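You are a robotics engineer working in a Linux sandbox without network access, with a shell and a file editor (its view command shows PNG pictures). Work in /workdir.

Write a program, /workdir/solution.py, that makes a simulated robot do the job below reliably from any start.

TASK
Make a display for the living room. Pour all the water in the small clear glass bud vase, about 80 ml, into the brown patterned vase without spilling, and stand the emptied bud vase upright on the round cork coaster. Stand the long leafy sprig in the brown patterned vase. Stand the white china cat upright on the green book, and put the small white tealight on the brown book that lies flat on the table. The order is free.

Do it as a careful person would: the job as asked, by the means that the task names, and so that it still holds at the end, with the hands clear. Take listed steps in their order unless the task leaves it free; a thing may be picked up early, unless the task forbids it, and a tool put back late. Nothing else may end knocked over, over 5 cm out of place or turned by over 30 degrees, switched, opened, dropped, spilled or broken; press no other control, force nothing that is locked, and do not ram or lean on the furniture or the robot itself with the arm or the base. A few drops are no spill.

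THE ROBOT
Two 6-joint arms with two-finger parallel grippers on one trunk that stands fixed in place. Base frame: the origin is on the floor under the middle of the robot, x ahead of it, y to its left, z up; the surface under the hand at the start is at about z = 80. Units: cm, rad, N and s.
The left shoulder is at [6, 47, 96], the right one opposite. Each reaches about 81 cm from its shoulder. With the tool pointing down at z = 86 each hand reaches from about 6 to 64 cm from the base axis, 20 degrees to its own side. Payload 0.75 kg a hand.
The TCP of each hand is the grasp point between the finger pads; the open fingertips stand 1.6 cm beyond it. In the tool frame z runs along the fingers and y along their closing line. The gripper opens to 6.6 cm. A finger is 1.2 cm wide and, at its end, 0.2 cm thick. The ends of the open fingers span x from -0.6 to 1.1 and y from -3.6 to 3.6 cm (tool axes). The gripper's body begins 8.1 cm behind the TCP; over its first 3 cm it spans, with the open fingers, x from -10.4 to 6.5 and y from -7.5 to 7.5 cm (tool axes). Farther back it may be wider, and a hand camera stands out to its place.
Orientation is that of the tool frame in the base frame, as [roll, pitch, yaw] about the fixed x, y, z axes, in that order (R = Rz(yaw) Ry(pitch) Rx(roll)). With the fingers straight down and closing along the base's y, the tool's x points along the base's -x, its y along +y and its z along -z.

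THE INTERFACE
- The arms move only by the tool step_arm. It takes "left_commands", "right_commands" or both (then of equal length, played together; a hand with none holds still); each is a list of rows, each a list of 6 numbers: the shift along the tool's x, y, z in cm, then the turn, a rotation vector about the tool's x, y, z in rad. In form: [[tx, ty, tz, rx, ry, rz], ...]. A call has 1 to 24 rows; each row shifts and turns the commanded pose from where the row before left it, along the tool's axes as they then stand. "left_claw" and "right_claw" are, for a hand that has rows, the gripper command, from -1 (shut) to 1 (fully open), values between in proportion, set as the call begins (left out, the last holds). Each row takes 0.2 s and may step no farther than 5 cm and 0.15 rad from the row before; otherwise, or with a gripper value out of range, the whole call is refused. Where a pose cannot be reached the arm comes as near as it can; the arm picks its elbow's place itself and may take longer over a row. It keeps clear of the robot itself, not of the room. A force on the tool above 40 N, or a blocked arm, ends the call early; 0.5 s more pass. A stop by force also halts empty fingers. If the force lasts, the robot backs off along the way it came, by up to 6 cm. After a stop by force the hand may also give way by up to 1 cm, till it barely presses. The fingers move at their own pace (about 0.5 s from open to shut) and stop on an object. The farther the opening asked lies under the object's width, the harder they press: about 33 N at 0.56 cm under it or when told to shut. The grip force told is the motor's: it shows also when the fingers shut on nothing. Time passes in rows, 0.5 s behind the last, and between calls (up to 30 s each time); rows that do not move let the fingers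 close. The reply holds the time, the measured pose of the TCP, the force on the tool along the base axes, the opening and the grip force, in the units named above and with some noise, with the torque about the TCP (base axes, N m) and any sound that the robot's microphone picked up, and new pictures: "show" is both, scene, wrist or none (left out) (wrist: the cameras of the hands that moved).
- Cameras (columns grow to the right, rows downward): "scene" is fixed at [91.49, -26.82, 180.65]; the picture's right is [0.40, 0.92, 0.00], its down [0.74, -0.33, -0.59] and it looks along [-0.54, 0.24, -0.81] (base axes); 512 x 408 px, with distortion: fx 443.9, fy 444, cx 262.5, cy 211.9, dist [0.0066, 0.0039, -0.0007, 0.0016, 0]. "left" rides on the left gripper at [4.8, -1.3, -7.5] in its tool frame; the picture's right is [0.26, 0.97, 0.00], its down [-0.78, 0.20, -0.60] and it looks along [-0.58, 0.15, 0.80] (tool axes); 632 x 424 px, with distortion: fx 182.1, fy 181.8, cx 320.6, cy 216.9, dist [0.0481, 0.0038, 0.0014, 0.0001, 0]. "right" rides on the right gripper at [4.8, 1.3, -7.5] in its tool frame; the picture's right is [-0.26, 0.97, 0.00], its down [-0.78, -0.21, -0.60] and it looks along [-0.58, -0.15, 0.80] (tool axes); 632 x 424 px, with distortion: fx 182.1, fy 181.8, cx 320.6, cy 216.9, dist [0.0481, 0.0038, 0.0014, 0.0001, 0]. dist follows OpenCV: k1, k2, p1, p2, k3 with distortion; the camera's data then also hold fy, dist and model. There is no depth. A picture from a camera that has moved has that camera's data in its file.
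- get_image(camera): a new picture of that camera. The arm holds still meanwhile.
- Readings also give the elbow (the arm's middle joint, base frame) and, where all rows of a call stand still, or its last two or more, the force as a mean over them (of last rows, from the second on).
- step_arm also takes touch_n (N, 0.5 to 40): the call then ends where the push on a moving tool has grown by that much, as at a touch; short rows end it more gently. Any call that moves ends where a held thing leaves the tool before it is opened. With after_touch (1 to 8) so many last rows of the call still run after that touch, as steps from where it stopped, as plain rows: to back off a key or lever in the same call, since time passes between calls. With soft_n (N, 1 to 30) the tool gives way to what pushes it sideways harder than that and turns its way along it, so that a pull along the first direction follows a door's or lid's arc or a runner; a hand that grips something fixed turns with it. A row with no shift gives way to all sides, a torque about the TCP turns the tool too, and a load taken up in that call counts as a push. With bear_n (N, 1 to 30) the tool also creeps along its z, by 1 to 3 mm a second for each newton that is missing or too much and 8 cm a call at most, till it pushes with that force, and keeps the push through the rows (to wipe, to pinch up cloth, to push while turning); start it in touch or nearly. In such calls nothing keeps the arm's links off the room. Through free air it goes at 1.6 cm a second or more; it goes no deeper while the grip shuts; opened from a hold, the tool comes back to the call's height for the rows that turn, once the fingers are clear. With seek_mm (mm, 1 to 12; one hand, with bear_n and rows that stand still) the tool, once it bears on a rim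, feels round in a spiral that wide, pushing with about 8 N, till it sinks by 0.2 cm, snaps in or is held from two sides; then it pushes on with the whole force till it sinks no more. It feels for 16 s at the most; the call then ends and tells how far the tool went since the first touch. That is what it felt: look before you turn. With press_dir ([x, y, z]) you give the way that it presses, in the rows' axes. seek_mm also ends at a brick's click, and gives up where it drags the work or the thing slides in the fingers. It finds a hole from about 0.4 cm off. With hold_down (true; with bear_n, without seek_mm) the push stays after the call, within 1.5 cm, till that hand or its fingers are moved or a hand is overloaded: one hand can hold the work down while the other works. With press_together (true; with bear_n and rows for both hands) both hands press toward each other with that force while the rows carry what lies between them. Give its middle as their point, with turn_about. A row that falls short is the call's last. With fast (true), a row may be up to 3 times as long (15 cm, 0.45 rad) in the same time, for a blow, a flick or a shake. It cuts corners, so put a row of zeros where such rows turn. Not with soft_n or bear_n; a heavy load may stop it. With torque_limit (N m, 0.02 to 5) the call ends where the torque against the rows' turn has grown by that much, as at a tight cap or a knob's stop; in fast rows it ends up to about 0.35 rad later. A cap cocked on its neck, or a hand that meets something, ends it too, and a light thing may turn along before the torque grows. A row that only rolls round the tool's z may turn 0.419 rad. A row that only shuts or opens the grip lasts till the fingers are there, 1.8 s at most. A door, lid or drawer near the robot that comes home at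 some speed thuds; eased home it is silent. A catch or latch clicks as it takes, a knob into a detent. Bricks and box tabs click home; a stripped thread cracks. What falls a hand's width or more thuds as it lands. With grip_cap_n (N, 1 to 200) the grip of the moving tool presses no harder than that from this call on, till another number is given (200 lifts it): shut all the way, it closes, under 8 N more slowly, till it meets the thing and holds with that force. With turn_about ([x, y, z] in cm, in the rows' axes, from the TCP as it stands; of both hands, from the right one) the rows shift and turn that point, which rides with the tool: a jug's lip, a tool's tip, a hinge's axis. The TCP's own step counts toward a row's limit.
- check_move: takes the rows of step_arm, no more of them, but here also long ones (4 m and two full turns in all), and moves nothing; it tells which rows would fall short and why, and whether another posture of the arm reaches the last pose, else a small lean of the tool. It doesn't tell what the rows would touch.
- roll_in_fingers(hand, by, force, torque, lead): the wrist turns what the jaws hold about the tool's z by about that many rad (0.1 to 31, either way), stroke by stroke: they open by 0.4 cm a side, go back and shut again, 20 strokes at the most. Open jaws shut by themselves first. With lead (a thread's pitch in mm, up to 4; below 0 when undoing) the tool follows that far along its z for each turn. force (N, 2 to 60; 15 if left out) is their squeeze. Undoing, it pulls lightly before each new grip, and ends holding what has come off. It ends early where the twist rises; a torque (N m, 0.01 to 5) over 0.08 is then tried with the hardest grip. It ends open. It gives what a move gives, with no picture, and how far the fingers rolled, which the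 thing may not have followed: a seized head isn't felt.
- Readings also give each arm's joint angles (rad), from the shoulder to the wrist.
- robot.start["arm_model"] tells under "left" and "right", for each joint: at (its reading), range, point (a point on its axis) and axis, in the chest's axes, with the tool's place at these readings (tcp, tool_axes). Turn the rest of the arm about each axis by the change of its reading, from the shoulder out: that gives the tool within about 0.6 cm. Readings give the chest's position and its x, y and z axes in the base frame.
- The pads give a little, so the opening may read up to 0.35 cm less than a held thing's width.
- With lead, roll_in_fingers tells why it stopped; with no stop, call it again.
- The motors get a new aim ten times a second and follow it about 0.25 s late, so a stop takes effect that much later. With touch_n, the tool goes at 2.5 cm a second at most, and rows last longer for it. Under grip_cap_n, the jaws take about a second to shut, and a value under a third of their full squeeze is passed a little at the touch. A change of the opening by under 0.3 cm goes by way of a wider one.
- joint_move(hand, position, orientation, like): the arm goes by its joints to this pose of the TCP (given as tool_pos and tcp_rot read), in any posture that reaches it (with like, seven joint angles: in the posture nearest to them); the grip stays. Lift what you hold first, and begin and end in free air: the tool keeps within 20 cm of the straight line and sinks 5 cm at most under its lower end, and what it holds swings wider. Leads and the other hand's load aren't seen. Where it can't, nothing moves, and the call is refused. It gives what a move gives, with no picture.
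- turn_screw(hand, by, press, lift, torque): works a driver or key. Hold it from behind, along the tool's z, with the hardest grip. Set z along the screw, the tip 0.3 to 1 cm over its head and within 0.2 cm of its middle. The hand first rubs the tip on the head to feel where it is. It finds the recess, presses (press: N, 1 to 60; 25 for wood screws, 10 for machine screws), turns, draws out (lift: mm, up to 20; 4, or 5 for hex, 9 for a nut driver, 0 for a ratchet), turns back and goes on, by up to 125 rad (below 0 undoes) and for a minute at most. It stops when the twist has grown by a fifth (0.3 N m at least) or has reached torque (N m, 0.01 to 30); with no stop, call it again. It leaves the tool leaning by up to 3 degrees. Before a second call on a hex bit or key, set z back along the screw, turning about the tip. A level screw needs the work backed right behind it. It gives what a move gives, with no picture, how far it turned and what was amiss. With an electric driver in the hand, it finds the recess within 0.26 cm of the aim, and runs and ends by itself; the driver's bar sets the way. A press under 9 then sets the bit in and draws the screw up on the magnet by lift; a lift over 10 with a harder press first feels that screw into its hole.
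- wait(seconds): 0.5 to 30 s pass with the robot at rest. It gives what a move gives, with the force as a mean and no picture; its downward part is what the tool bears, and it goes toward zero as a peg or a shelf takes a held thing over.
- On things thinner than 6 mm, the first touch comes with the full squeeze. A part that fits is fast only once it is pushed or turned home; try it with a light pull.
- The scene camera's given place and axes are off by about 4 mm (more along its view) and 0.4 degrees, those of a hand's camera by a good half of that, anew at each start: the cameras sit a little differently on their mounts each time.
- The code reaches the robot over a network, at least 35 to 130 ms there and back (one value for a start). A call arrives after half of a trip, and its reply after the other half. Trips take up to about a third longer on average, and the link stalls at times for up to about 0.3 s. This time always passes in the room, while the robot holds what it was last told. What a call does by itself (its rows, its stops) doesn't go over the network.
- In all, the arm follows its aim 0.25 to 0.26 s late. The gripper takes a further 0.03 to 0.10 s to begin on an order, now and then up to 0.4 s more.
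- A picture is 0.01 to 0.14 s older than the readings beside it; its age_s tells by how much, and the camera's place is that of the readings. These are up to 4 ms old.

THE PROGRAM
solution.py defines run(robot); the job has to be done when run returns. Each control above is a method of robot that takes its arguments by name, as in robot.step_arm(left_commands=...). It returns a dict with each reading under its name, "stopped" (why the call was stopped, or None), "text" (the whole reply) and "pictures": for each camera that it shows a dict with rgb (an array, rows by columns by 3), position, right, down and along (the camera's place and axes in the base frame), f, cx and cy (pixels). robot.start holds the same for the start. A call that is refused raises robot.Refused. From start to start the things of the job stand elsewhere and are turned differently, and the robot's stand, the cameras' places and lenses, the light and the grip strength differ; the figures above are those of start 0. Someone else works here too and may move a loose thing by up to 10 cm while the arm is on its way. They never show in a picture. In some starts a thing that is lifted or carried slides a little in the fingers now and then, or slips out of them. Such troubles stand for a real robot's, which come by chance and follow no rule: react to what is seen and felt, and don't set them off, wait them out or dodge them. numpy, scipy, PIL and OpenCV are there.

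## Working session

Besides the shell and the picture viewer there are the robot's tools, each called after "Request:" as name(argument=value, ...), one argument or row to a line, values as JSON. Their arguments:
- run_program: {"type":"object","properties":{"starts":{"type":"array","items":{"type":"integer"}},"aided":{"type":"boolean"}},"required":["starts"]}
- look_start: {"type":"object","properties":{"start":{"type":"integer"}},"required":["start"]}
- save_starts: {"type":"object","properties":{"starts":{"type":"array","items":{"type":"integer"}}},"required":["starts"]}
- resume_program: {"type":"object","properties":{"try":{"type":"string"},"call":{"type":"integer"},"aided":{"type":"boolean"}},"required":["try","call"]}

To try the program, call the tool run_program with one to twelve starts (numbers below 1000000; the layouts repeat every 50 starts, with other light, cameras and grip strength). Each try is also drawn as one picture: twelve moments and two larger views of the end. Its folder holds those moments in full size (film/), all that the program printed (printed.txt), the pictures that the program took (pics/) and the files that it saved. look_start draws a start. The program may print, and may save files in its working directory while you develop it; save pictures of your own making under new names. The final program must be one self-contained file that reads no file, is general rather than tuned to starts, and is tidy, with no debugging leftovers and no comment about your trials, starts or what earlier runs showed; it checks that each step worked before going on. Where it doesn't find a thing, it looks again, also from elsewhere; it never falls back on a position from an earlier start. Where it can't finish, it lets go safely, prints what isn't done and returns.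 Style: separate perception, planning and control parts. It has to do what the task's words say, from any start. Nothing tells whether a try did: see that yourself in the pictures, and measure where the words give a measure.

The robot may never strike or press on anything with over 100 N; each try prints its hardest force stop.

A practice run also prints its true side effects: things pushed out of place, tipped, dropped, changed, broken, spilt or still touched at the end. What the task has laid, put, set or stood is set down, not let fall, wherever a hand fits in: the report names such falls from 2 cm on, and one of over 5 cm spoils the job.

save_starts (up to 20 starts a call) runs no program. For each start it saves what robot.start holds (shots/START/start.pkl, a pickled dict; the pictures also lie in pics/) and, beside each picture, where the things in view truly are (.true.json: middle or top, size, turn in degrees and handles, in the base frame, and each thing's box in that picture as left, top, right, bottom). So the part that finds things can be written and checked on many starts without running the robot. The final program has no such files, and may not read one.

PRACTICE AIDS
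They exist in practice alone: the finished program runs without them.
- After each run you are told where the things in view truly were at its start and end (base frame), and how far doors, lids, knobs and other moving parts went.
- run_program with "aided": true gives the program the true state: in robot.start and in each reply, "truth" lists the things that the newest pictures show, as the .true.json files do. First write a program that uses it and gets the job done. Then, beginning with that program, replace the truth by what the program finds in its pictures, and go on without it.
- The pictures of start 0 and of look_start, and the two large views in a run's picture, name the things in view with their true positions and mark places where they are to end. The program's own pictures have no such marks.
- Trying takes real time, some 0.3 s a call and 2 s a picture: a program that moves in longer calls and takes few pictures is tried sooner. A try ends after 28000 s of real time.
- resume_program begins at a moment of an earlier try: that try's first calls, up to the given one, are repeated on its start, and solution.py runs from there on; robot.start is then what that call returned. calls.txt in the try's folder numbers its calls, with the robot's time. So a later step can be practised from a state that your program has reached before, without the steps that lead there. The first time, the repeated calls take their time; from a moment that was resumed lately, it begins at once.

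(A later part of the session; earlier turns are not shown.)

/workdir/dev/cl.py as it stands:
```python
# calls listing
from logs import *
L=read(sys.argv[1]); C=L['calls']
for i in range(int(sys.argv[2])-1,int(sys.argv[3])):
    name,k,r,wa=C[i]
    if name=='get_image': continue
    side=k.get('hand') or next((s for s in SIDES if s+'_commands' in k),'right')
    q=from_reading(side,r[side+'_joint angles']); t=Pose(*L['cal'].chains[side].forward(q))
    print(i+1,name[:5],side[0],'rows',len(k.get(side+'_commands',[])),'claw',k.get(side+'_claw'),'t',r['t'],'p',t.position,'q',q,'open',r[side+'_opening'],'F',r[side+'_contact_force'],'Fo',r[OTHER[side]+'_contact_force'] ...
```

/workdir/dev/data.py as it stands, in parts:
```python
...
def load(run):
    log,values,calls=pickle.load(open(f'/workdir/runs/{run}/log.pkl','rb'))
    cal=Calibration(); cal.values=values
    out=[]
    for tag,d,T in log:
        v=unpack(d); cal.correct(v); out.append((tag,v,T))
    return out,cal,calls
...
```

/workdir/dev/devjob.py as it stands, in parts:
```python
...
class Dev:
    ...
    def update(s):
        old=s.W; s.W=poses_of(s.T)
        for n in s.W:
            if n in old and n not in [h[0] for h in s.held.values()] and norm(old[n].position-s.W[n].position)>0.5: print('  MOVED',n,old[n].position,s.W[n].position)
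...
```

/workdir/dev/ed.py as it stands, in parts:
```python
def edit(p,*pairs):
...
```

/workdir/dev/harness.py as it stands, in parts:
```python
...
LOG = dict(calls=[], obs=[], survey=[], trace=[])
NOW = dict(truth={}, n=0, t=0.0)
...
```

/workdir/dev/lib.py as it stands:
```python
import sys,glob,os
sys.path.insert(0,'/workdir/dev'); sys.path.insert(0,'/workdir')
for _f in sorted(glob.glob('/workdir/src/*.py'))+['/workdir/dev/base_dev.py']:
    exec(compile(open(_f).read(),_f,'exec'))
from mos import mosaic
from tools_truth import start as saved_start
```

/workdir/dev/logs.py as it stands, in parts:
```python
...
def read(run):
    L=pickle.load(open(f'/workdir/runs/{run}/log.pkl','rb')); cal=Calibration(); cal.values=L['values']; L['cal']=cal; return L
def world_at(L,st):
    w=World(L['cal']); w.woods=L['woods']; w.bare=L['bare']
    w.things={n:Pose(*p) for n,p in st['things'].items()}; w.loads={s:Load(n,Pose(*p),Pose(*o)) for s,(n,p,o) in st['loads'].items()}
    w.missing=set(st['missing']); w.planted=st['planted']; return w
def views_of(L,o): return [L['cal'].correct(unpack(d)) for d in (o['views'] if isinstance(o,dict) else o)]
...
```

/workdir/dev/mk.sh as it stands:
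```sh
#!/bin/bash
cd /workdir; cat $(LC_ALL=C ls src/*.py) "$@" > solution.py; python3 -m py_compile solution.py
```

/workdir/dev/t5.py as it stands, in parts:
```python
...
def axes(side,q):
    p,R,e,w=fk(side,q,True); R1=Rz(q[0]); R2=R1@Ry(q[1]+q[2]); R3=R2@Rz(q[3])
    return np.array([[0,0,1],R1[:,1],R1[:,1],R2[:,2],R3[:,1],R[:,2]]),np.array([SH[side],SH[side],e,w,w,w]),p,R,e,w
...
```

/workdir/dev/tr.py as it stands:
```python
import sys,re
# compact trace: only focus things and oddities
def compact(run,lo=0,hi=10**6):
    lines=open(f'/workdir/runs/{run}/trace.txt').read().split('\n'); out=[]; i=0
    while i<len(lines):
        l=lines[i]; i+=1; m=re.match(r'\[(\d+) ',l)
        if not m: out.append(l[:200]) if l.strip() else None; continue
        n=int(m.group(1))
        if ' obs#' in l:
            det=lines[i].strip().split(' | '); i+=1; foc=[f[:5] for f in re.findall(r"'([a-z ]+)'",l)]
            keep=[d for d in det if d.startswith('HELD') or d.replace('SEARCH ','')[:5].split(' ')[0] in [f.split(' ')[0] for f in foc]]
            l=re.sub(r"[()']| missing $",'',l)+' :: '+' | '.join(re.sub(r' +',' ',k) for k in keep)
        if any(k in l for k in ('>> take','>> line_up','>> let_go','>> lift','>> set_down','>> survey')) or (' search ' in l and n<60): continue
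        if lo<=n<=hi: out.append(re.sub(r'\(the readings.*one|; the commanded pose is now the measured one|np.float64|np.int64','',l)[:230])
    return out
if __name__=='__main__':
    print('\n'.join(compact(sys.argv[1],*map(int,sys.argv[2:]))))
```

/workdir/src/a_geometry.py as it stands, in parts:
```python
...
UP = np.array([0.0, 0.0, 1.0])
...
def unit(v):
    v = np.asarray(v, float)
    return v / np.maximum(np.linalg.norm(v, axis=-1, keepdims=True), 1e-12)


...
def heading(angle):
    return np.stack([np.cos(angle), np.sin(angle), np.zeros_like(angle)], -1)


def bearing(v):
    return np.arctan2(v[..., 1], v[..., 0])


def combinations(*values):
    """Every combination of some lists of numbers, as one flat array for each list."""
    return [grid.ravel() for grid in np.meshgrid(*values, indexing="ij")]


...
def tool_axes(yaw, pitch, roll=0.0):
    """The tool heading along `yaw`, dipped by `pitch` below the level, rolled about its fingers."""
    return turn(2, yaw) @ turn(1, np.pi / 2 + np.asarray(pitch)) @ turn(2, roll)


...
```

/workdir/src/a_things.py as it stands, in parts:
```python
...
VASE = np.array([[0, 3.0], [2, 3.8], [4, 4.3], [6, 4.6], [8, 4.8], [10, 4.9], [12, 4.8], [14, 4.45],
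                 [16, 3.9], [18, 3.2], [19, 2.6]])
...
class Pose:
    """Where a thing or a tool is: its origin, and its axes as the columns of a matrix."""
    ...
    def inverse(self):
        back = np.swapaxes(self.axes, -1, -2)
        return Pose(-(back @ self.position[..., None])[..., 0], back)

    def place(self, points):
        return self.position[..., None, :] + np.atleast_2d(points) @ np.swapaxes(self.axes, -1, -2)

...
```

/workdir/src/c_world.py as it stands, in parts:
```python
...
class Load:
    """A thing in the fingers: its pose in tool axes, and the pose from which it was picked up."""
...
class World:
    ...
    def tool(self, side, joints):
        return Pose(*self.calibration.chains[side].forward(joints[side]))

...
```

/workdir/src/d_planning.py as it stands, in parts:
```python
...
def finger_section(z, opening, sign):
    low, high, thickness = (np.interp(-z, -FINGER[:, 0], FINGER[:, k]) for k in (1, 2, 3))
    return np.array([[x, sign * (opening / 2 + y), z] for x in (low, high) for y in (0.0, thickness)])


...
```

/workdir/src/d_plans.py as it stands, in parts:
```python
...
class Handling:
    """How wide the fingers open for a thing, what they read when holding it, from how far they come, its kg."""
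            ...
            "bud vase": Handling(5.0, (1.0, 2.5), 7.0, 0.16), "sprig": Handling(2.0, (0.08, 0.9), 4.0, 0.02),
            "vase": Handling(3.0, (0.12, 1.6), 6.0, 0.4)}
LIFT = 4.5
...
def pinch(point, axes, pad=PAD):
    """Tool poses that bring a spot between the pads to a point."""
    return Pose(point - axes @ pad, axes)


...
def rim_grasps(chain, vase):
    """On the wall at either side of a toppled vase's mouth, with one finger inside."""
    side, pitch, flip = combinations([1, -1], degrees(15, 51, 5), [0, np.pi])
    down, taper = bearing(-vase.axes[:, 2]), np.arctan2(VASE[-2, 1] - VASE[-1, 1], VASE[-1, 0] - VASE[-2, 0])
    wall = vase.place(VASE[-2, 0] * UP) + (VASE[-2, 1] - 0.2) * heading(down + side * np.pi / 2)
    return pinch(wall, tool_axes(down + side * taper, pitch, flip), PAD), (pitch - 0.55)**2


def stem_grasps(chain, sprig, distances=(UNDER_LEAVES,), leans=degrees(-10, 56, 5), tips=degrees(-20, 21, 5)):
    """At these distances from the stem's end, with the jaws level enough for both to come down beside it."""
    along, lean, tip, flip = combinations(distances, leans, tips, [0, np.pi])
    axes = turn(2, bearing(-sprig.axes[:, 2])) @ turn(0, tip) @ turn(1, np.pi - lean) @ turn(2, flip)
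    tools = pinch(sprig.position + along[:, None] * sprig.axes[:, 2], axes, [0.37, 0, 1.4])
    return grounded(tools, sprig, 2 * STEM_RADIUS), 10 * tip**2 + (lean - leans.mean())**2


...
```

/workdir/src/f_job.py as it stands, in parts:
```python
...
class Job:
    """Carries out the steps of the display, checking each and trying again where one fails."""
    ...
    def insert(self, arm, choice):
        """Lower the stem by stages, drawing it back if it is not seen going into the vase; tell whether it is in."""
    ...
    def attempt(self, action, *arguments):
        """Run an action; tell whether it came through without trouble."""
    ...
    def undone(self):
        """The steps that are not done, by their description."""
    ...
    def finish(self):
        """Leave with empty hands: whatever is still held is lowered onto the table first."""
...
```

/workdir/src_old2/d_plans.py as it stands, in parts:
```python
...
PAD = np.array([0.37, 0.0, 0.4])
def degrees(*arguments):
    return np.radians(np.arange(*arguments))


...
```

```bash
cd /workdir; python3 dev/tr.py 019_start35 55 300 | cut -c1-200 | grep -v -E "obs#.*shift 0\.[0-4]" ; sed -n '66,72p' runs/017_start35/calls.txt | cut -c1-160; sed -n '84,92p' runs/017_start55/calls.txt | cut -c1-160
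cat > dev/resume.py <<'EOF'


# ---------------- development: go on from a logged state ----------------
def _resumed(robot, name, calls):
    L = pickle.load(open(f'/workdir/runs/{name}/log.pkl', 'rb'))
    start = {}
    for c in L['calls'][:calls]: start.update(c[2])
    job = Job(robot); job.rig.readings = {**start, **dict(robot.start)}
    job.rig.calibration.values = L['values']; w = job.world
    st = ([L['state0']] + [o['after'] for o in L['obs'] if o['n'] <= calls])[-1]
    w.woods, w.bare = L['woods'], L['bare']
    w.things = {n: Pose(*p) for n, p in st['things'].items()}
    w.loads = {s: Load(n, Pose(*p), Pose(*o)) for s, (n, p, o) in st['loads'].items()}
    w.missing, w.planted = set(st['missing']), st['planted']
    LOG.update(survey=L['survey'], woods=L['woods'], values=L['values'], bare=L['bare'], truth0=L['truth0'], state0=st)
    LOG['calls'].append(('start', {}, {a: b for a, b in job.rig.readings.items() if a != 'pictures'}, {})); NOW['n'] = 1
    return job
def _run(robot):
    job = _resumed(robot, *RESUME)
    job.attempt(job.recover); job.attempt(job.work); job.finish()
    print('undone', list(job.undone()), job.world.missing)
EOF
```

```text
[67 173s] reach_for True opening 3.86 q [-0.8   0.58  1.31  0.    1.28 -2.62]
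[73 182s] obs#2 cat, green book shift 0.81 :: HELD cat 0.44/1.3/0.8 d=[ 0.55 -0.01 -0.53] r=[-0.31 -1.55 -0. ] | green 0.60/1.2/0.1
[88 199s] >> move tealight
[88 199s] >> pick tealight to_goal tealight_grasps
[94 208s] obs#5 tealight, shift 5.14 :: teali 0.68/1.8/0.0
[105 217s] reach_for True opening 3.64 q [ 1.19  0.9   0.98 -0.02  1.    0.02]
[126 248s] >> pour
[126 248s] >> pick bud vase pour_and_place bud_grasps
[140 266s] reach_for True opening 1.54 q [ 0.69  0.43  2.14 -0.01 -0.73  0.01]
[146 275s] >> tip right ((1.1554472333192958), (-1))
[152 280s] obs#14 bud vase, vase shift 0.75 :: HELD bud v 0.37/1.6/0.7 d=[ 0.26 0.5 -0.01] r=[ 4.15 -2.71 -0.21] | vase 0.66/1.6/0.0
[161 303s] water line 0.27
[161 303s] >> move bud vase
[166 311s] obs#16 bud vase, coaster shift 0.85 :: HELD bud v 0.44/1.1/0.8 d=[-0.78 0.01 -0.32] r=[1.6 2.5 0.02] | coast 0.39/0.3/0.2 | SEARCH coaster 0.39/0.3 at [ 34.27 -14.48 80. ]
[182 335s] >> plant
[182 335s] >> pick sprig insertion stem_grasps
[197 356s] reach_for True opening 0.45 q [0.53 1.1  0.7  0.53 0.95 1.81]
[200 363s] STOPPED stopped in row 10 (right hand): the held thing left the tool
[200 363s] HEARD heard: thud stopped in row 10 (right hand): the held thing left the tool; the co
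[200 363s] TROUBLE the right arm was stopped: stopped in row 10 (right hand): the held thing left the tool @ send < follow < go < line_up < plant
[200 363s] >> recover
[203 368s] >> review
[211 380s] obs#21  shift 6.98 :: 
[211 380s] >> plant
[211 380s] >> pick sprig insertion stem_grasps
[225 401s] reach_for True opening 0.45 q [0.53 1.11 0.66 0.48 0.93 1.59]
[232 415s] obs#24 sprig, vase shift 0.79 :: HELD sprig 0.40/1.2/0.8 d=[ 0.07 0.47 -0.63] r=[ 1.16 0.25 -0. ] | vase 0.68/1.5/0.0
[236 417s] >> insert right ((1.3308663114838275), (0.3490658503988659))
[242 422s] stem in vase True [ 0.45 -0.73  3.52]
[246 426s] obs#27 sprig, shift 0.71 :: HELD sprig 0.31/0.8/0.7 d=[ 0.03 -0. -0.69] r=[-0.21 0.1 -0. ]
[246 426s] stem in vase True [ 0.46 -0.8   9.87]
[253 443s] >> review
[263 453s] leaves 0.30
[263 453s] >> finish
[263 453s] cpu 46
66 176.1 s step_arm
67 178.2 s step_arm
68 181.2 s step_arm
69 182.0 s joint_move
70 183.7 s step_arm
71 186.3 s step_arm
72 187.1 s joint_move
84 198.3 s step_arm
85 201.6 s step_arm
86 203.4 s step_arm
87 208.8 s step_arm
88 209.6 s step_arm
89 209.7 s get_image
90 209.8 s get_image
91 209.9 s get_image
92 210.8 s get_image
```

```bash
cd /workdir; echo "RESUME = ('017_start35', 68)" > /tmp/r.py; dev/mk.sh dev/harness.py dev/resume.py /tmp/r.py; tail -3 solution.py
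```

```text
    job.attempt(job.recover); job.attempt(job.work); job.finish()
    print('undone', list(job.undone()), job.world.missing)
RESUME = ('017_start35', 68)
```

Request:
resume_program(
  try="017_start35",
  call=68,
  aided=true,
)

```text
start 35: the program ran to its end; ended at 475 s after 211 calls; force stops 0; side effects: none; picture: runs/020_start35/film.png
truly, at the start (base frame, cm): bud vase middle [47.6, -13.9, 87.5], turned -163.0 degrees; brown patterned vase middle [45.2, -0.8, 89.5], turned 178.0 degrees; coaster middle [34.2, -14.5, 80.3], turned 102.0 degrees; bay sprig middle [60.1, -6.0, 80.5], turned 0.0 degrees; white china cat middle [40.6, 11.5, 85.1], turned -72.0 degrees; book middle [33.5, 30.2, 81.2], turned -180.0 degrees; tealight middle [29.0, 9.2, 80.8], turned 96.0 degrees; book middle [33.5, -41.8, 81.2], turned -180.0 degrees
truly, at the end (base frame, cm): bud vase middle [34.2, -14.8, 88.1], turned -152.0 degrees; brown patterned vase middle [45.2, -0.8, 89.5], turned 178.0 degrees; coaster middle [34.2, -14.5, 80.3], turned 102.0 degrees; bay sprig middle [44.7, -2.7, 98.4], turned 145.0 degrees; white china cat middle [33.1, 29.9, 87.5], turned 160.0 degrees; book middle [33.5, 30.2, 81.2], turned -178.0 degrees; tealight middle [33.4, -41.8, 83.2], turned 57.0 degrees; book middle [33.5, -41.8, 81.2], turned -180.0 degrees
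truly, parts that move: water mister trigger turns from 0 (shut) to 20 (open) degrees: -0 at the start, -0 to -0 on the way, -0 at the end; third table drawer slides from 0 (shut) to 340 (open) mm: 0 at the start, 0 to 0 on the way, 0 at the end; second table drawer slides from 0 (shut) to 340 (open) mm: 0 at the start, 0 to 0 on the way, 0 at the end; radio tuning knob turns from 0 (shut) to 270 (open) degrees: 0 at the start, 0 to 0 on the way, 0 at the end; radio volume knob turns from 0 (shut) to 270 (open) degrees: 0 at the start, 0 to 0 on the way, 0 at the end; left table drawer slides from 0 (shut) to 340 (open) mm: 0 at the start, 0 to 0 on the way, 0 at the end; right table drawer slides from 0 (shut) to 340 (open) mm: 0 at the start, 0 to 0 on the way, 0 at the end
Trouble: the left arm was stopped: stopped in row 14 (left hand): the held thing left the tool; the commanded pose is now the measured one.
undone [] set()
```

```bash
cd /workdir; python3 dev/tr.py 020_start35 0 100 | cut -c1-260
```

```text
[1 0s] >> recover
[3 185s] >> review
[10 194s] obs#0  shift 0.00 missing {cat} :: cat -0.02/1.2/0.3 | SEARCH cat 0.20/1.3 at [36.36 19.06 80. ]
[13 194s] >> move cat
[13 194s] >> pick cat to_goal cat_grasps
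[18 207s] obs#2 cat, shift 0.25 :: cat 0.54/1.9/0.2
[23 210s] obs#3 cat, shift 0.18 :: cat 0.52/1.7/0.2
[25 214s] reach_for True opening 4.35 q [-0.88  0.25  2.13  0.15  0.56 -0.38]
[26 217s] STOPPED stopped in row 14 (left hand): the held thing left the tool
[26 217s] TROUBLE the left arm was stopped: stopped in row 14 (left hand): the held thing left the tool @ send < follow < slide < lift < pick < take < move
[26 217s] >> recover
[29 222s] >> review
[35 229s] obs#4  shift 0.00 :: 
[35 229s] >> move cat
[35 229s] >> pick cat to_goal cat_grasps
[40 236s] obs#5 cat, shift 1.23 :: cat 0.53/1.8/1.2
[44 237s] obs#6 cat, shift 0.25 :: cat 0.54/1.9/0.3
[48 240s] obs#7 cat, shift 0.21 :: cat 0.52/1.8/0.2
[50 244s] reach_for True opening 4.37 q [-0.87  0.21  2.18  0.12  0.53 -0.33]
[54 247s] obs#8 cat, shift 0.18 :: HELD cat 0.43/1.5/0.2 d=[-0.14 -0.04 0.06] r=[-0. 0.95 0. ]
[59 255s] obs#9 cat, green book shift 0.37 :: HELD cat 0.41/1.0/0.4 d=[-0.09 -0.29 -0.09] r=[-2.51 0.59 -0.05] | green 0.57/0.8/0.1
[63 257s] obs#10 cat, green book shift 0.27 :: HELD cat 0.47/1.0/0.3 d=[ 0.01 -0.03 -0.13] r=[ 0.95 -0.6 0.03] | green 0.55/0.7/0.0
[70 265s] obs#11 cat, shift 0.40 :: cat 0.56/1.3/0.4
[72 273s] >> move tealight
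[72 273s] >> pick tealight to_goal tealight_grasps
[78 282s] obs#12 tealight, shift 0.09 :: teali 0.68/1.8/0.1
[84 286s] obs#13 tealight, shift 0.06 :: teali 0.61/1.5/0.1
[86 290s] reach_for True opening 3.65 q [ 1.19  0.9   0.98 -0.02  1.    0.01]
[92 302s] obs#14 tealight, brown book shift 0.24 :: HELD teali 0.61/0.8/0.2 d=[ 0.06 0.19 -0.03] r=[ 2.12 -1.84 0.01] | brown 0.47/0.8/0.2
[98 306s] obs#15 tealight, brown book shift 0.14 :: HELD teali 0.60/0.8/0.1 d=[ 0.02 -0.01 -0.13] r=[-0.29 -0.85 -0. ] | brown 0.46/0.8/0.1
```

View /workdir/runs/020_start35/film.png

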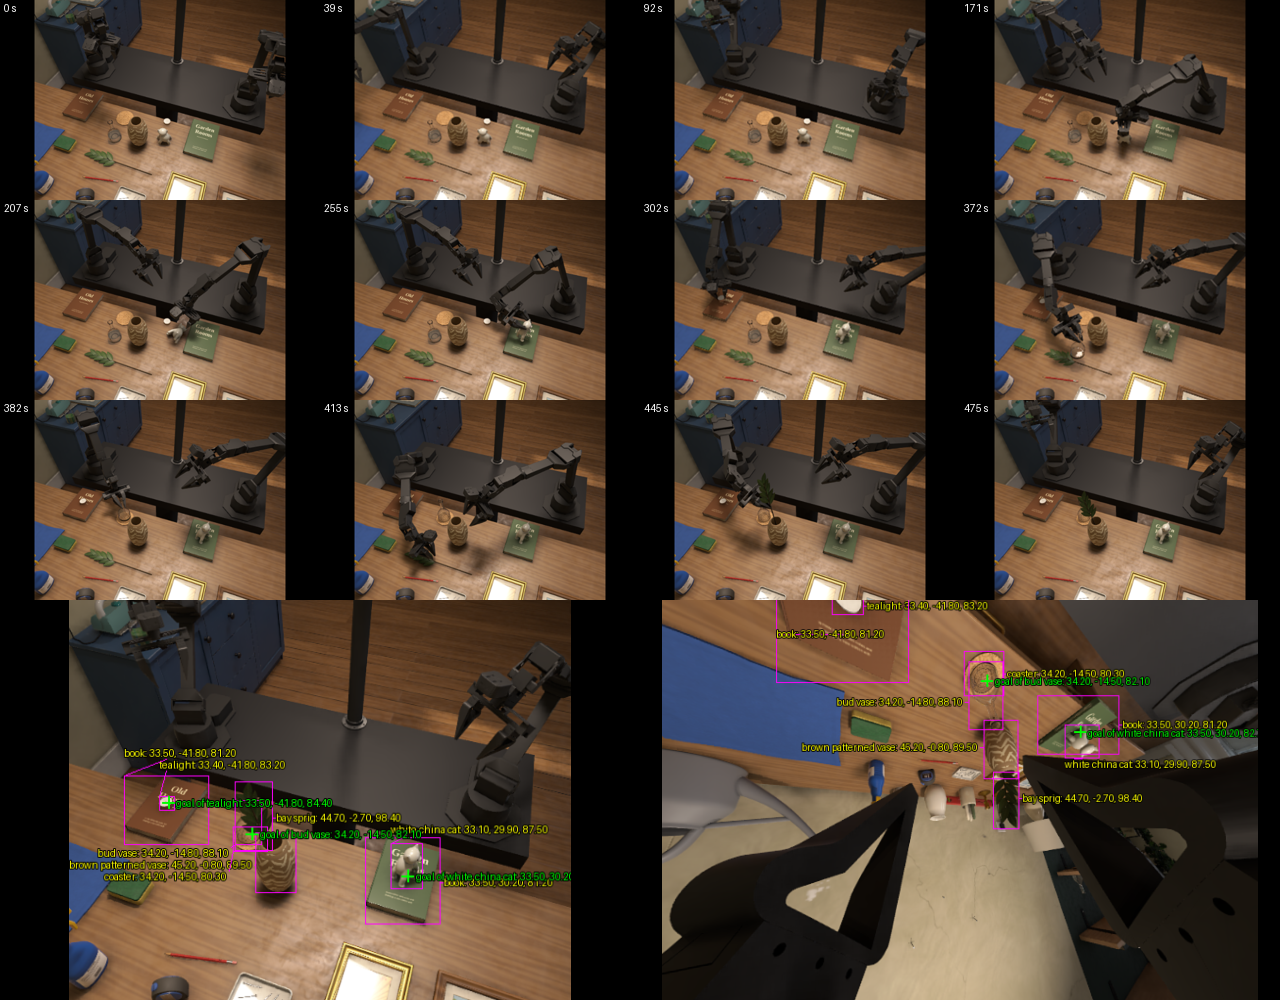

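```bash
cd /workdir; echo "RESUME = ('017_start55', 88)" > /tmp/r.py; dev/mk.sh dev/harness.py dev/resume.py /tmp/r.py; tail -1 solution.py
```

```text
RESUME = ('017_start55', 88)
```

Request:
resume_program(
  try="017_start55",
  call=88,
  aided=true,
)

```text
start 55: the program ran to its end; ended at 429 s after 192 calls; force stops 0; side effects: carved vase tipped; carved vase was pushed out of place; picture: runs/021_start55/film.png
truly, at the start (base frame, cm): bud vase middle [55.4, -23.1, 87.5], turned 35.0 degrees; brown patterned vase middle [49.2, -4.1, 89.5], turned 57.0 degrees; coaster middle [39.4, -23.0, 80.3], turned 167.0 degrees; bay sprig middle [65.1, -6.0, 80.5], turned 0.0 degrees; white china cat middle [36.2, 9.0, 85.1], turned 29.0 degrees; book middle [38.5, 30.3, 81.2], turned -180.0 degrees; tealight middle [38.2, -5.9, 80.8], turned 43.0 degrees; book middle [38.5, -41.7, 81.2], turned -180.0 degrees
truly, at the end (base frame, cm): bud vase middle [55.6, -29.3, 87.5], turned 42.0 degrees; brown patterned vase middle [55.3, -16.7, 84.7], turned 0.0 degrees; coaster middle [39.4, -23.0, 80.3], turned 167.0 degrees; bay sprig middle [65.1, -6.0, 80.5], turned 0.0 degrees; white china cat middle [38.5, 30.2, 87.5], turned -30.0 degrees; book middle [38.5, 30.3, 81.2], turned -179.0 degrees; tealight middle [38.9, -41.9, 83.2], turned 3.0 degrees; book middle [38.7, -42.2, 81.2], turned 180.0 degrees
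truly, parts that move: third table drawer slides from 0 (shut) to 340 (open) mm: 0 at the start, 0 to 0 on the way, 0 at the end; second table drawer slides from 0 (shut) to 340 (open) mm: 0 at the start, 0 to 0 on the way, 0 at the end; right table drawer slides from 0 (shut) to 340 (open) mm: 0 at the start, 0 to 0 on the way, 0 at the end; water mister trigger turns from 0 (shut) to 20 (open) degrees: -0 at the start, -0 to -0 on the way, -0 at the end
Trouble: the vase could not be grasped.
Trouble: the vase could not be grasped.
Trouble: no grasp on the vase is within reach.
Trouble: no grasp on the vase is within reach.
Trouble: no grasp on the vase is within reach.
Trouble: no grasp on the vase is within reach.
Trouble: no grasp on the vase is within reach.
Trouble: no grasp on the vase is within reach.
undone ['empty the bud vase into the vase and stand it on the coaster', 'stand the sprig in the vase'] set()
```

```bash
cd /workdir; python3 dev/tr.py 021_start55 0 140 | cut -c1-230
```

```text
[1 0s] >> recover
[3 213s] >> review
[11 225s] obs#0  shift 2.58 missing {vase} :: vase 0.04/1.7/0.4 | SEARCH vase 0.12/1.5 at [47.03 0.88 80. ]
[14 225s] >> move tealight
[14 225s] >> pick tealight to_goal tealight_grasps
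[20 237s] obs#2 tealight, shift 0.10 :: teali 0.68/1.4/0.1
[24 239s] obs#3 tealight, shift 0.01 :: teali 0.64/1.1/0.0
[26 244s] reach_for True opening 3.68 q [ 0.9   0.61  1.53 -0.04  0.78  0.24]
[31 251s] obs#4 tealight, brown book shift 0.26 :: HELD teali 0.55/0.9/0.3 d=[ 0.17 -0.19 -0.07] r=[-2.3 -2.02 0. ] | brown 0.42/1.1/0.2 | SEARCH brown b 0.41/1.1 at [ 39.24 -41.88 80. ]
[35 254s] obs#5 tealight, brown book shift 0.12 :: HELD teali 0.56/0.8/0.1 d=[-0.07 -0.04 0.08] r=[-1.67 0.53 0.08] | brown 0.45/1.0/0.1
[42 262s] obs#6 tealight, shift 0.34 :: teali 0.65/1.5/0.3
[45 271s] >> pour
[45 271s] >> pick vase upright rim_grasps
[52 282s] obs#7 vase, shift 0.60 :: vase 0.33/2.4/0.6 | SEARCH vase 0.34/2.4 at [ 56.48 -15.23 83.7 ]
[57 286s] obs#8 vase, shift 0.00 missing {vase} :: vase 0.22/1.6/0.6 | SEARCH vase 0.25/1.7 at [ 57.65 -17.07 83.71]
[57 286s] reach_for False opening 2.99 q [-0.87  0.65  1.37  0.46  0.59  2.31]
[61 290s] obs#9 vase, shift 0.00 missing {vase} :: vase 0.15/2.4/0.6 | SEARCH vase 0.36/2.7 at [ 56.99 -18.44 83.84]
[64 290s] search vase False SEARCH vase 0.36/2.7 at [ 57.05 -18.49  83.89] | FALLEN vase 0.28/2.5 at [48.19 -1.9  84.99] axis [ 0.48 -0.88 -0.01]
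[81 320s] search vase True SEARCH vase 0.38/6.0 at [ 56.96 -18.54  84.05] | FALLEN vase 0.38/6.0 at [ 57.02 -18.5   84.04] axis [-0.44  0.89  0.09]
[86 333s] obs#12 vase, shift 0.25 :: vase 0.45/2.2/0.3 | SEARCH vase 0.45/2.2 at [ 57.01 -18.17 83.92]
[90 336s] obs#13 vase, shift 1.38 :: vase 0.53/1.4/1.4
[90 336s] reach_for False opening 3.0 q [-0.86  0.72  1.3   0.53  0.47 -0.83]
[94 339s] obs#14 vase, shift 0.44 :: vase 0.44/2.2/0.4 | SEARCH vase 0.44/2.2 at [ 56.78 -19.69 84.04]
[98 342s] obs#15 vase, shift 0.18 :: vase 0.45/2.2/0.2 | SEARCH vase 0.45/2.2 at [ 56.82 -19.72 84.02]
[104 346s] obs#16 vase, shift 1.10 :: vase 0.44/1.2/1.1 | SEARCH vase 0.54/1.3 at [ 56.59 -21.05 84.05]
[104 346s] reach_for False opening 2.98 q [-0.81  0.78  1.21  0.22  0.42 -0.46]
[108 349s] obs#17 vase, shift 0.81 :: vase 0.44/2.2/0.8 | SEARCH vase 0.45/2.2 at [ 56.68 -21.21 84.06]
[108 349s] TROUBLE the vase could not be grasped @ pick < stand_up < pour < empty_bud_vase
[108 349s] >> recover
[109 353s] >> review
[114 358s] obs#18  shift 0.00 :: 
[114 358s] >> pour
[114 358s] >> pick vase upright rim_grasps
[120 368s] obs#19 vase, shift 0.40 :: vase 0.43/2.6/0.4 | SEARCH vase 0.43/2.6 at [ 56.75 -21.31 84.17]
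[126 372s] obs#20 vase, shift 1.20 :: vase 0.43/1.4/1.2 | SEARCH vase 0.49/1.7 at [ 56.62 -22.45 83.87]
[126 372s] reach_for False opening 2.98 q [-0.77  0.84  1.09 -0.05  0.43 -0.1 ]
[130 376s] obs#21 vase, shift 0.99 :: vase 0.42/2.5/1.0 | SEARCH vase 0.42/2.5 at [ 56.52 -22.64 84.11]
[134 378s] obs#22 vase, shift 0.12 :: vase 0.44/2.6/0.1 | SEARCH vase 0.44/2.6 at [ 56.57 -22.64 84.1 ]
[140 383s] obs#23 vase, shift 0.87 missing {bud vase} :: vase 0.44/1.5/0.9 | SEARCH vase 0.47/1.8 at [ 56.34 -23.81 84.06] | bud v 0.13/1.5/0.1 | SEARCH bud vas 0.19/1.4 at [ 65. -33.97 80. ]
```

View /workdir/runs/021_start55/film.png

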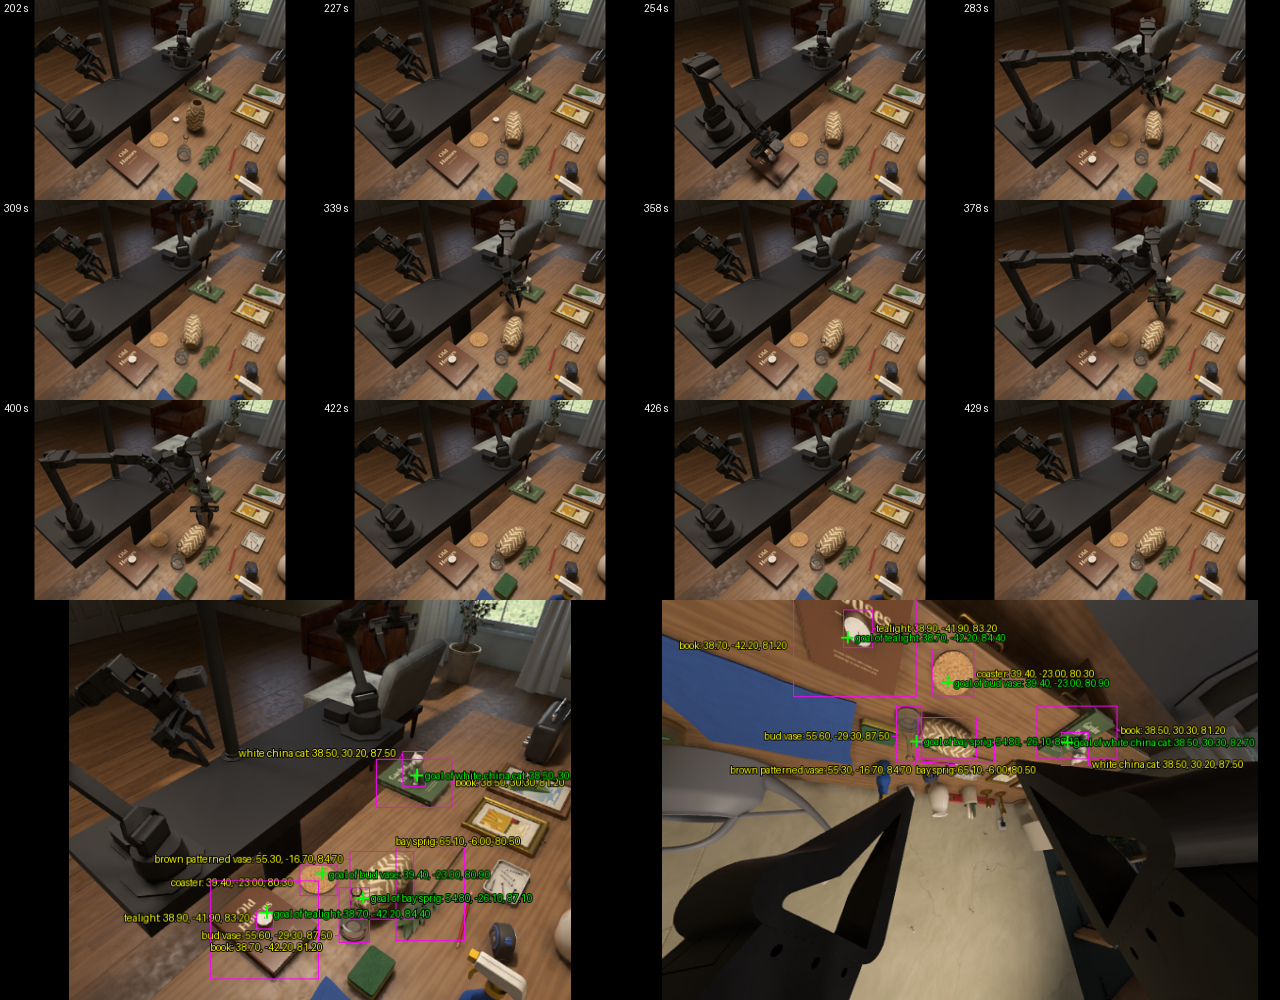

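```bash
cd /workdir/dev; export OMP_NUM_THREADS=1 OPENBLAS_NUM_THREADS=1; python3 logs.py 021_start55 12,13,16,20 left,right 2; python3 - <<'EOF'
from logs import *
L=read('021_start55')
for k in (7,8,9,12,13,14,15,16,19,20):
    o=L['obs'][k]; w=world_at(L,o['after']); p=w.things['vase']; t=[v for n,v in o['truth'].items() if 'vase' in n and 'bud' not in n][0]
    print(k,'est mid',p.place(9.5*UP)[0],'axis',p.axes[:,2],'true',t['centre'],{a:b for a,b in t.items() if a not in('centre','name','box')})
EOF
```

```text
7 est mid [51.54 -7.32 85.  ] axis [-0.52  0.85  0.13] true [50.9, -7.4, 84.9] {'size': [9.9, 9.6, 19.0], 'yaw': 33.0, 'tilt': 85, 'foot_top_z': [77.5, 92.2], 'call': 52}
8 est mid [51.54 -7.32 85.  ] axis [-0.52  0.85  0.13] true [51.6, -9.3, 84.8] {'size': [9.9, 9.6, 19.0], 'yaw': 24.0, 'tilt': 95, 'foot_top_z': [77.6, 92.1], 'call': 57}
9 est mid [51.54 -7.32 85.  ] axis [-0.52  0.85  0.13] true [52.0, -10.1, 84.9] {'size': [9.9, 9.6, 19.0], 'yaw': 29.0, 'tilt': 85, 'foot_top_z': [77.5, 92.2], 'call': 61}
12 est mid [52.68 -9.89 84.92] axis [-0.45  0.89  0.1 ] true [52.0, -10.1, 84.9] {'size': [9.9, 9.6, 19.0], 'yaw': 29.0, 'tilt': 85, 'foot_top_z': [77.5, 92.2], 'call': 86}
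13 est mid [ 53.35 -10.58  84.93] axis [-0.39  0.92  0.1 ] true [52.8, -11.2, 84.7] {'size': [9.9, 9.6, 19.0], 'yaw': 23.0, 'tilt': 85, 'foot_top_z': [77.4, 92.0], 'call': 90}
14 est mid [ 53.34 -10.85  84.92] axis [-0.36  0.93  0.1 ] true [52.8, -11.2, 84.7] {'size': [9.9, 9.6, 19.0], 'yaw': 23.0, 'tilt': 85, 'foot_top_z': [77.4, 92.0], 'call': 94}
15 est mid [ 53.47 -10.9   84.91] axis [-0.36  0.93  0.09] true [52.8, -11.2, 84.7] {'size': [9.9, 9.6, 19.0], 'yaw': 23.0, 'tilt': 85, 'foot_top_z': [77.4, 92.0], 'call': 98}
16 est mid [ 53.93 -11.3   85.01] axis [-0.31  0.94  0.13] true [53.5, -12.4, 84.7] {'size': [9.9, 9.6, 19.0], 'yaw': 17.0, 'tilt': 85, 'foot_top_z': [77.4, 92.0], 'call': 104}
19 est mid [ 54.26 -12.15  84.9 ] axis [-0.27  0.96  0.08] true [53.5, -12.4, 84.7] {'size': [9.9, 9.6, 19.0], 'yaw': 17.0, 'tilt': 85, 'foot_top_z': [77.4, 92.0], 'call': 120}
20 est mid [ 54.76 -12.58  85.05] axis [-0.23  0.96  0.14] true [54.1, -13.6, 84.8] {'size': [9.9, 9.6, 19.0], 'yaw': 12.0, 'tilt': 84, 'foot_top_z': [77.4, 92.3], 'call': 126}
```

View /workdir/view/a.png

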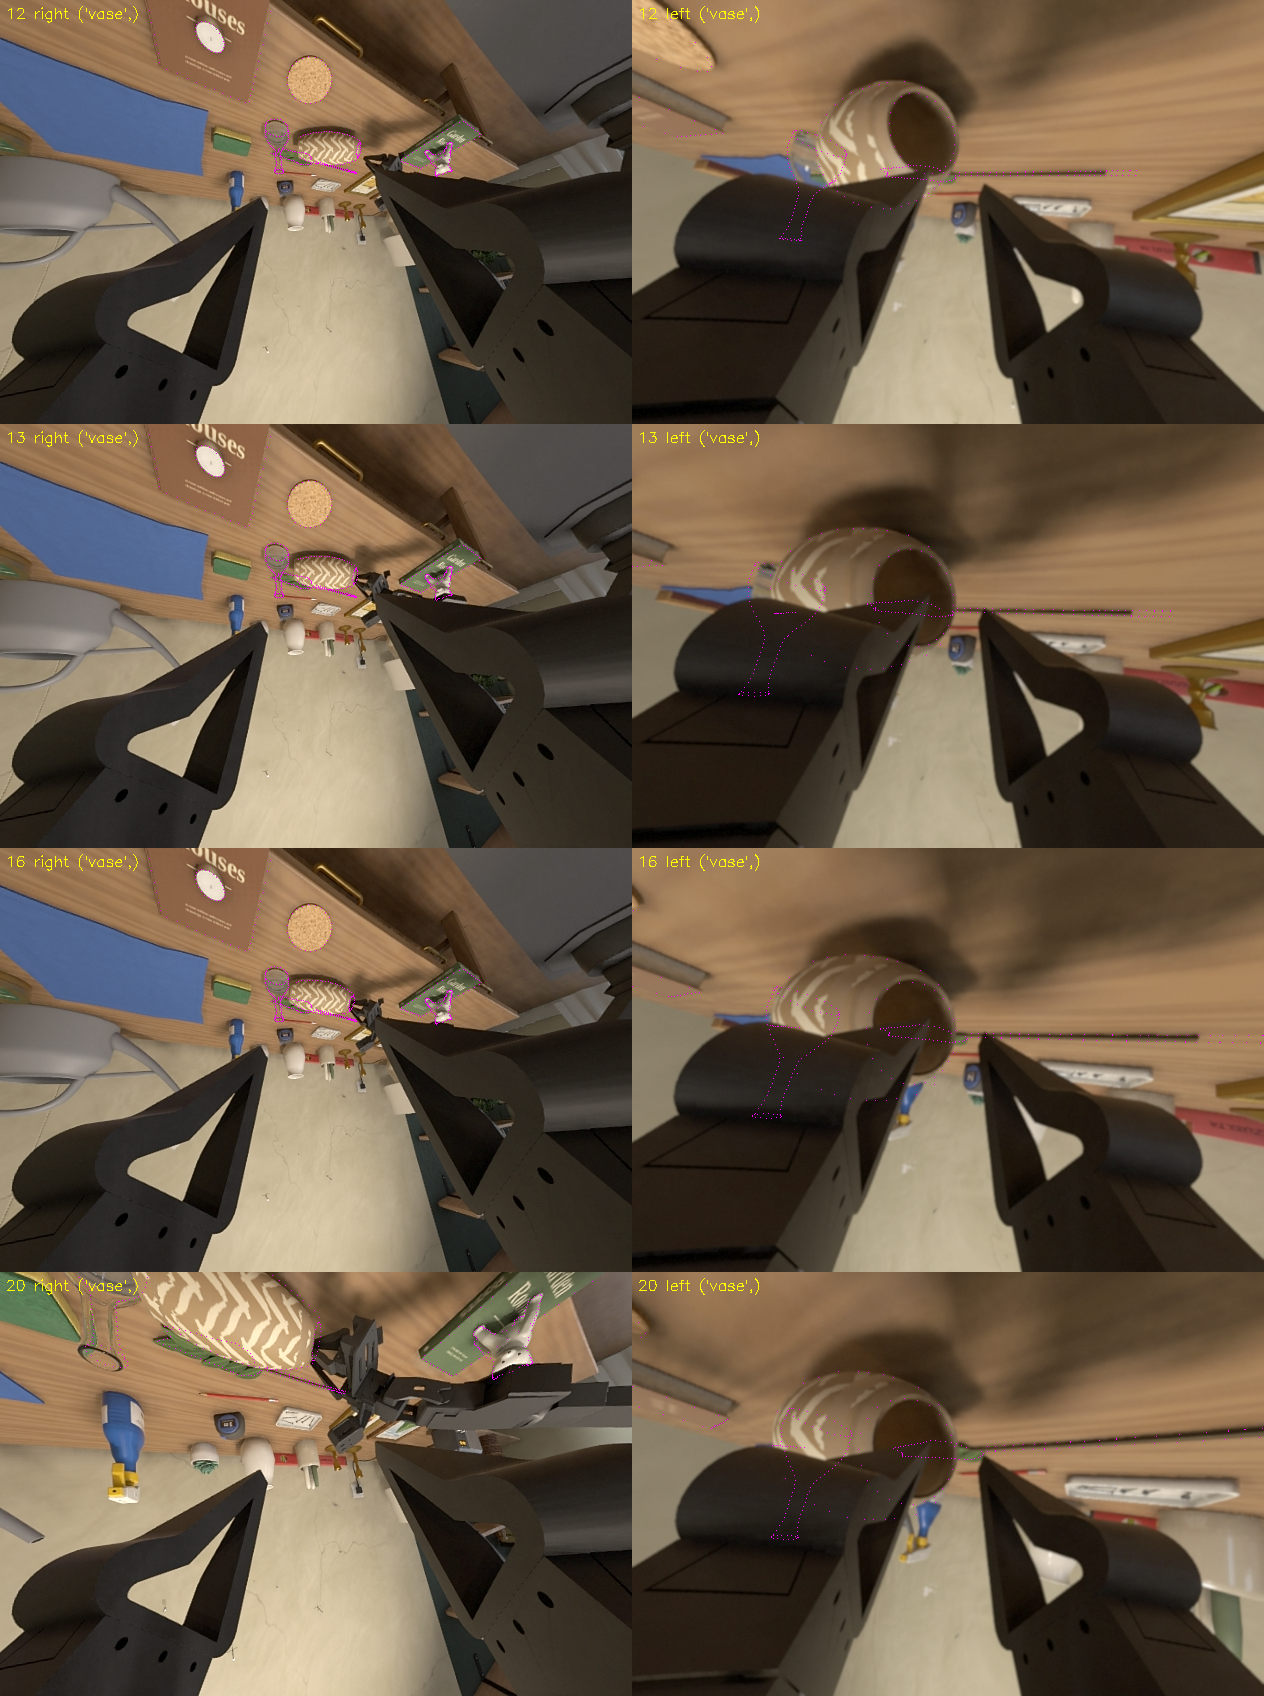

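```bash
cd /workdir/dev; export OMP_NUM_THREADS=1 OPENBLAS_NUM_THREADS=1; ls -ld --time-style=full-iso ../runs/019* ../runs/02*; python3 - <<'EOF'
from logs import *
L=read('021_start55')
for k in (8,13,16,20,23):
    o=L['obs'][k]; w=world_at(L,o['after']); p=w.things['vase']; t=[v for n,v in o['truth'].items() if 'vase' in n and 'bud' not in n][0]
    a=np.radians(t['yaw']+90); ax=np.array([np.cos(a)*0.996,np.sin(a)*0.996,0.087]); X=unit(np.cross(ax,UP)); A=np.c_[X,np.cross(ax,X),ax]
    T=Pose(np.array(t['centre'])-9.5*ax,A); v=views_of(L,o)[-1]; tool=w.tool('left',v.joints)
    print(k,'est mouth in true frame',T.inverse().place(p.place(19*UP))[0],'tool z',A.T@tool.axes[:,2], 'tool y',A.T@tool.axes[:,1])
    for s in (1,-1):
        for z in (1.6,0,-1): print('   ',s,z,T.inverse().place(tool.place(finger_section(z,3.0,s))).mean(0),end='')
        print()
EOF
python3 cl.py 021_start55 84 92 | cut -c1-200
```

```text
drwxr-xr-x 4 agent agent 4096 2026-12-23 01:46:32.248460478 +0000 ../runs/019_start35
drwxr-xr-x 4 agent agent 4096 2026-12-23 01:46:40.932460107 +0000 ../runs/019_start55
drwxr-xr-x 4 agent agent 4096 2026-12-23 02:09:13.512402324 +0000 ../runs/020_start35
drwxr-xr-x 4 agent agent 4096 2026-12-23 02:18:52.864377573 +0000 ../runs/021_start55
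8 est mouth in true frame [-0.46 -0.42 20.75] tool z [ 0.41  0.73 -0.54] tool y [-0.78 -0.03 -0.62]
    1 1.6 [ 1.54 -0.66 19.26]    1 0 [ 0.64 -1.81 19.97]    1 -1 [ 0.08 -2.52 20.43]
    -1 1.6 [ 4.05 -0.57 21.25]    -1 0 [ 3.61 -1.71 22.34]    -1 -1 [ 3.31 -2.41 23.  ]
13 est mouth in true frame [ 0.78 -0.31 19.36] tool z [ 0.42  0.66 -0.63] tool y [0.82 0.03 0.58]
    1 1.6 [ 4.08 -0.02 20.6 ]    1 0 [ 3.67 -1.1  21.75]    1 -1 [ 3.4  -1.79 22.45]
    -1 1.6 [ 1.46 -0.12 18.76]    -1 0 [ 0.57 -1.21 19.56]    -1 -1 [ 0.04 -1.91 20.07]
16 est mouth in true frame [ 0.53 -0.64 19.93] tool z [ 0.4   0.66 -0.64] tool y [0.81 0.07 0.58]
    1 1.6 [ 4.03  0.54 20.71]    1 0 [ 3.66 -0.53 21.88]    1 -1 [ 3.41 -1.2  22.59]
    -1 1.6 [ 1.43  0.3  18.86]    -1 0 [ 0.57 -0.8  19.68]    -1 -1 [ 0.06 -1.5  20.21]
20 est mouth in true frame [ 0.6  -0.69 19.85] tool z [ 0.4   0.64 -0.66] tool y [0.83 0.06 0.56]
    1 1.6 [ 4.37  0.25 20.47]    1 0 [ 4.   -0.79 21.67]    1 -1 [ 3.76 -1.45 22.4 ]
    -1 1.6 [ 1.72  0.04 18.69]    -1 0 [ 0.86 -1.03 19.56]    -1 -1 [ 0.34 -1.71 20.1 ]
23 est mouth in true frame [ 0.57 -0.44 19.85] tool z [ 0.43  0.59 -0.68] tool y [0.83 0.05 0.56]
    1 1.6 [ 4.17  0.23 20.44]    1 0 [ 3.75 -0.74 21.68]    1 -1 [ 3.48 -1.36 22.43]
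    -1 1.6 [ 1.53  0.07 18.65]    -1 0 [ 0.61 -0.93 19.55]    -1 -1 [ 0.07 -1.57 20.12]
87 step_ l rows 6 claw None t 335.8 p [50.65 -0.36 87.07] q [-0.86  0.72  1.3   0.53  0.47 -0.83] open 3.0 F [-12.4, 15.7, 2.4] Fo [1.6, 0.1, 1.0]   
91 step_ l rows 8 claw None t 338.8 p [47.    1.86 90.96] q [-0.89  0.54  1.49  0.56  0.48 -0.88] open 3.0 F [12.3, -15.3, -5.6] Fo [1.8, 0.9, 1.1]   
```

```bash
cd /workdir; cat > /tmp/e.py <<'EOF'
import sys; sys.path.insert(0,'/workdir/dev')
from ed import edit
edit('src/d_plans.py',('"vase": Handling(3.0,','"vase": Handling(4.4,'),
(("    side, pitch, flip = combinations([1, -1], degrees(15, 51, 5)","\n\ndef stem_grasps"),
"""    side, pitch, flip = combinations([1, -1], degrees(10, 36, 5), [0, np.pi])
    down = bearing(-vase.axes[:, 2])
    wall = vase.place((VASE[-1, 0] - 1.3) * UP) + VASE[-1, 1] * heading(down + side * np.pi / 2)
    return pinch(wall, tool_axes(down + 0.2 * side, pitch, flip), PAD), 4 * (pitch - 0.3)**2
"""))
EOF
cat dev/ed.py; python3 /tmp/e.py; grep -n -A10 "^def rim_grasps" src/d_plans.py; cat dev/f2.py; dev/mk.sh dev/harness.py dev/resume.py /tmp/r.py; cd dev; python3 f2.py vase 021_start55:1
```

```text
def edit(p,*pairs):
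    p='/workdir/'+p; s=open(p).read()
    for a,b in pairs:
        if isinstance(a,tuple):
            i=s.index(a[0]); j=s.index(a[1],i) if a[1] else len(s); s=s[:i]+b+s[j:]
        else:
            assert s.count(a)==1,(s.count(a),a); s=s.replace(a,b)
    open(p,'w').write(s)
98:def rim_grasps(chain, vase):
99-    """On the wall at either side of a toppled vase's mouth, with one finger inside."""
100-    side, pitch, flip = combinations([1, -1], degrees(10, 36, 5), [0, np.pi])
101-    down = bearing(-vase.axes[:, 2])
102-    wall = vase.place((VASE[-1, 0] - 1.3) * UP) + VASE[-1, 1] * heading(down + side * np.pi / 2)
103-    return pinch(wall, tool_axes(down + 0.2 * side, pitch, flip), PAD), 4 * (pitch - 0.3)**2
104-
105-
106-def stem_grasps(chain, sprig, distances=(UNDER_LEAVES,), leans=degrees(-10, 56, 5), tips=degrees(-20, 21, 5)):
107-    """At these distances from the stem's end, with the jaws level enough for both to come down beside it."""
108-    along, lean, tip, flip = combinations(distances, leans, tips, [0, np.pi])
# grasps on fallen things: name RUN:k ; tries every yaw
from logs import *
name=sys.argv[1]; run,k=sys.argv[2].split(':'); L=read(run); job=job_at(L,int(k),'before'); w=job.world
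o=L['obs'][int(k)]; s=w.matcher(name,views_of(L,o)).search_fallen(w.spots(name,NEARBY)); w.missing.discard(name)
for a in job.arms.values(): job.rig.readings[a.side+'_joint angles']=to_reading(a.side,job.planner.posture(a.side,*PARK))
c=anchor(name,s.pose)+(np.r_[[float(x) for x in sys.argv[3].split(',')],0] if len(sys.argv)>3 else 0)
for yaw in range(0,360,30):
    w.things[name]=standing(c,np.radians(yaw))*s.pose.shifted(-anchor(name,s.pose)); out=[]; t=time.process_time()
    for use in (Planner.to_goal,Planner.to_middle) if name!='vase' else (Planner.upright,):
        p=job.planner.grasp(name,use,GRASPS[name])
        if p is None: out.append('none'); continue
        then=use(Planner(job.arms,w,True),p.side,p.choice,bend_of(p.start)); ch=job.arms[p.side].chain
        out.append('%s %.1f q %s pitch %.0f -> %s pitch %.0f'%(p.side,p.cost,p.start.round(1),np.degrees(np.arcsin(-ch.forward(p.start)[1][2,2])),then.start.round(1),np.degrees(np.arcsin(-ch.forward(then.start)[1][2,2])))); break
    print(yaw,'head toward %.0f'%np.degrees(bearing(w.things[name].axes[:,2])),' | '.join(out),'%.1fs'%(time.process_time()-t))
0 head toward 120 left 9.8 q [-0.6  0.5  1.9 -2.3  0.7  2.5] pitch 20 -> [-0.9  0.5  0.9 -0.   1.4 -2.7] pitch 72 0.4s
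30 head toward 150 right 1.5 q [ 1.2  1.   0.9 -1.1  1.5  1.9] pitch 25 -> [ 0.7  0.7  0.7 -0.   1.4  2.7] pitch 67 0.4s
60 head toward 180 right 9.8 q [ 1.3  0.7  1.7 -1.3  1.3  2.3] pitch 20 -> [ 1.   0.8  0.6  0.1  1.5 -2.7] pitch 72 0.5s
90 head toward -150 right 1.4 q [ 1.   0.3  2.2  1.2 -0.6 -0.7] pitch 30 -> [ 0.6  0.7  0.7 -2.7 -1.5 -0.6] pitch 63 0.1s
120 head toward -120 right 1.7 q [ 0.4  0.4  2.2 -1.2 -0.8  0.6] pitch 25 -> [ 0.7  0.7  0.7 -0.   1.4  2.7] pitch 67 0.1s
150 head toward -90 none 0.0s
180 head toward -60 none 0.0s
210 head toward -30 none 0.0s
240 head toward -0 none 0.0s
270 head toward 30 none 0.0s
300 head toward 60 none 0.0s
330 head toward 90 left 9.7 q [-0.4  0.8  1.2 -1.4  1.2  1.9] pitch 25 -> [-0.9  0.5  1.1 -0.1  1.2 -2.6] pitch 67 0.4s
```

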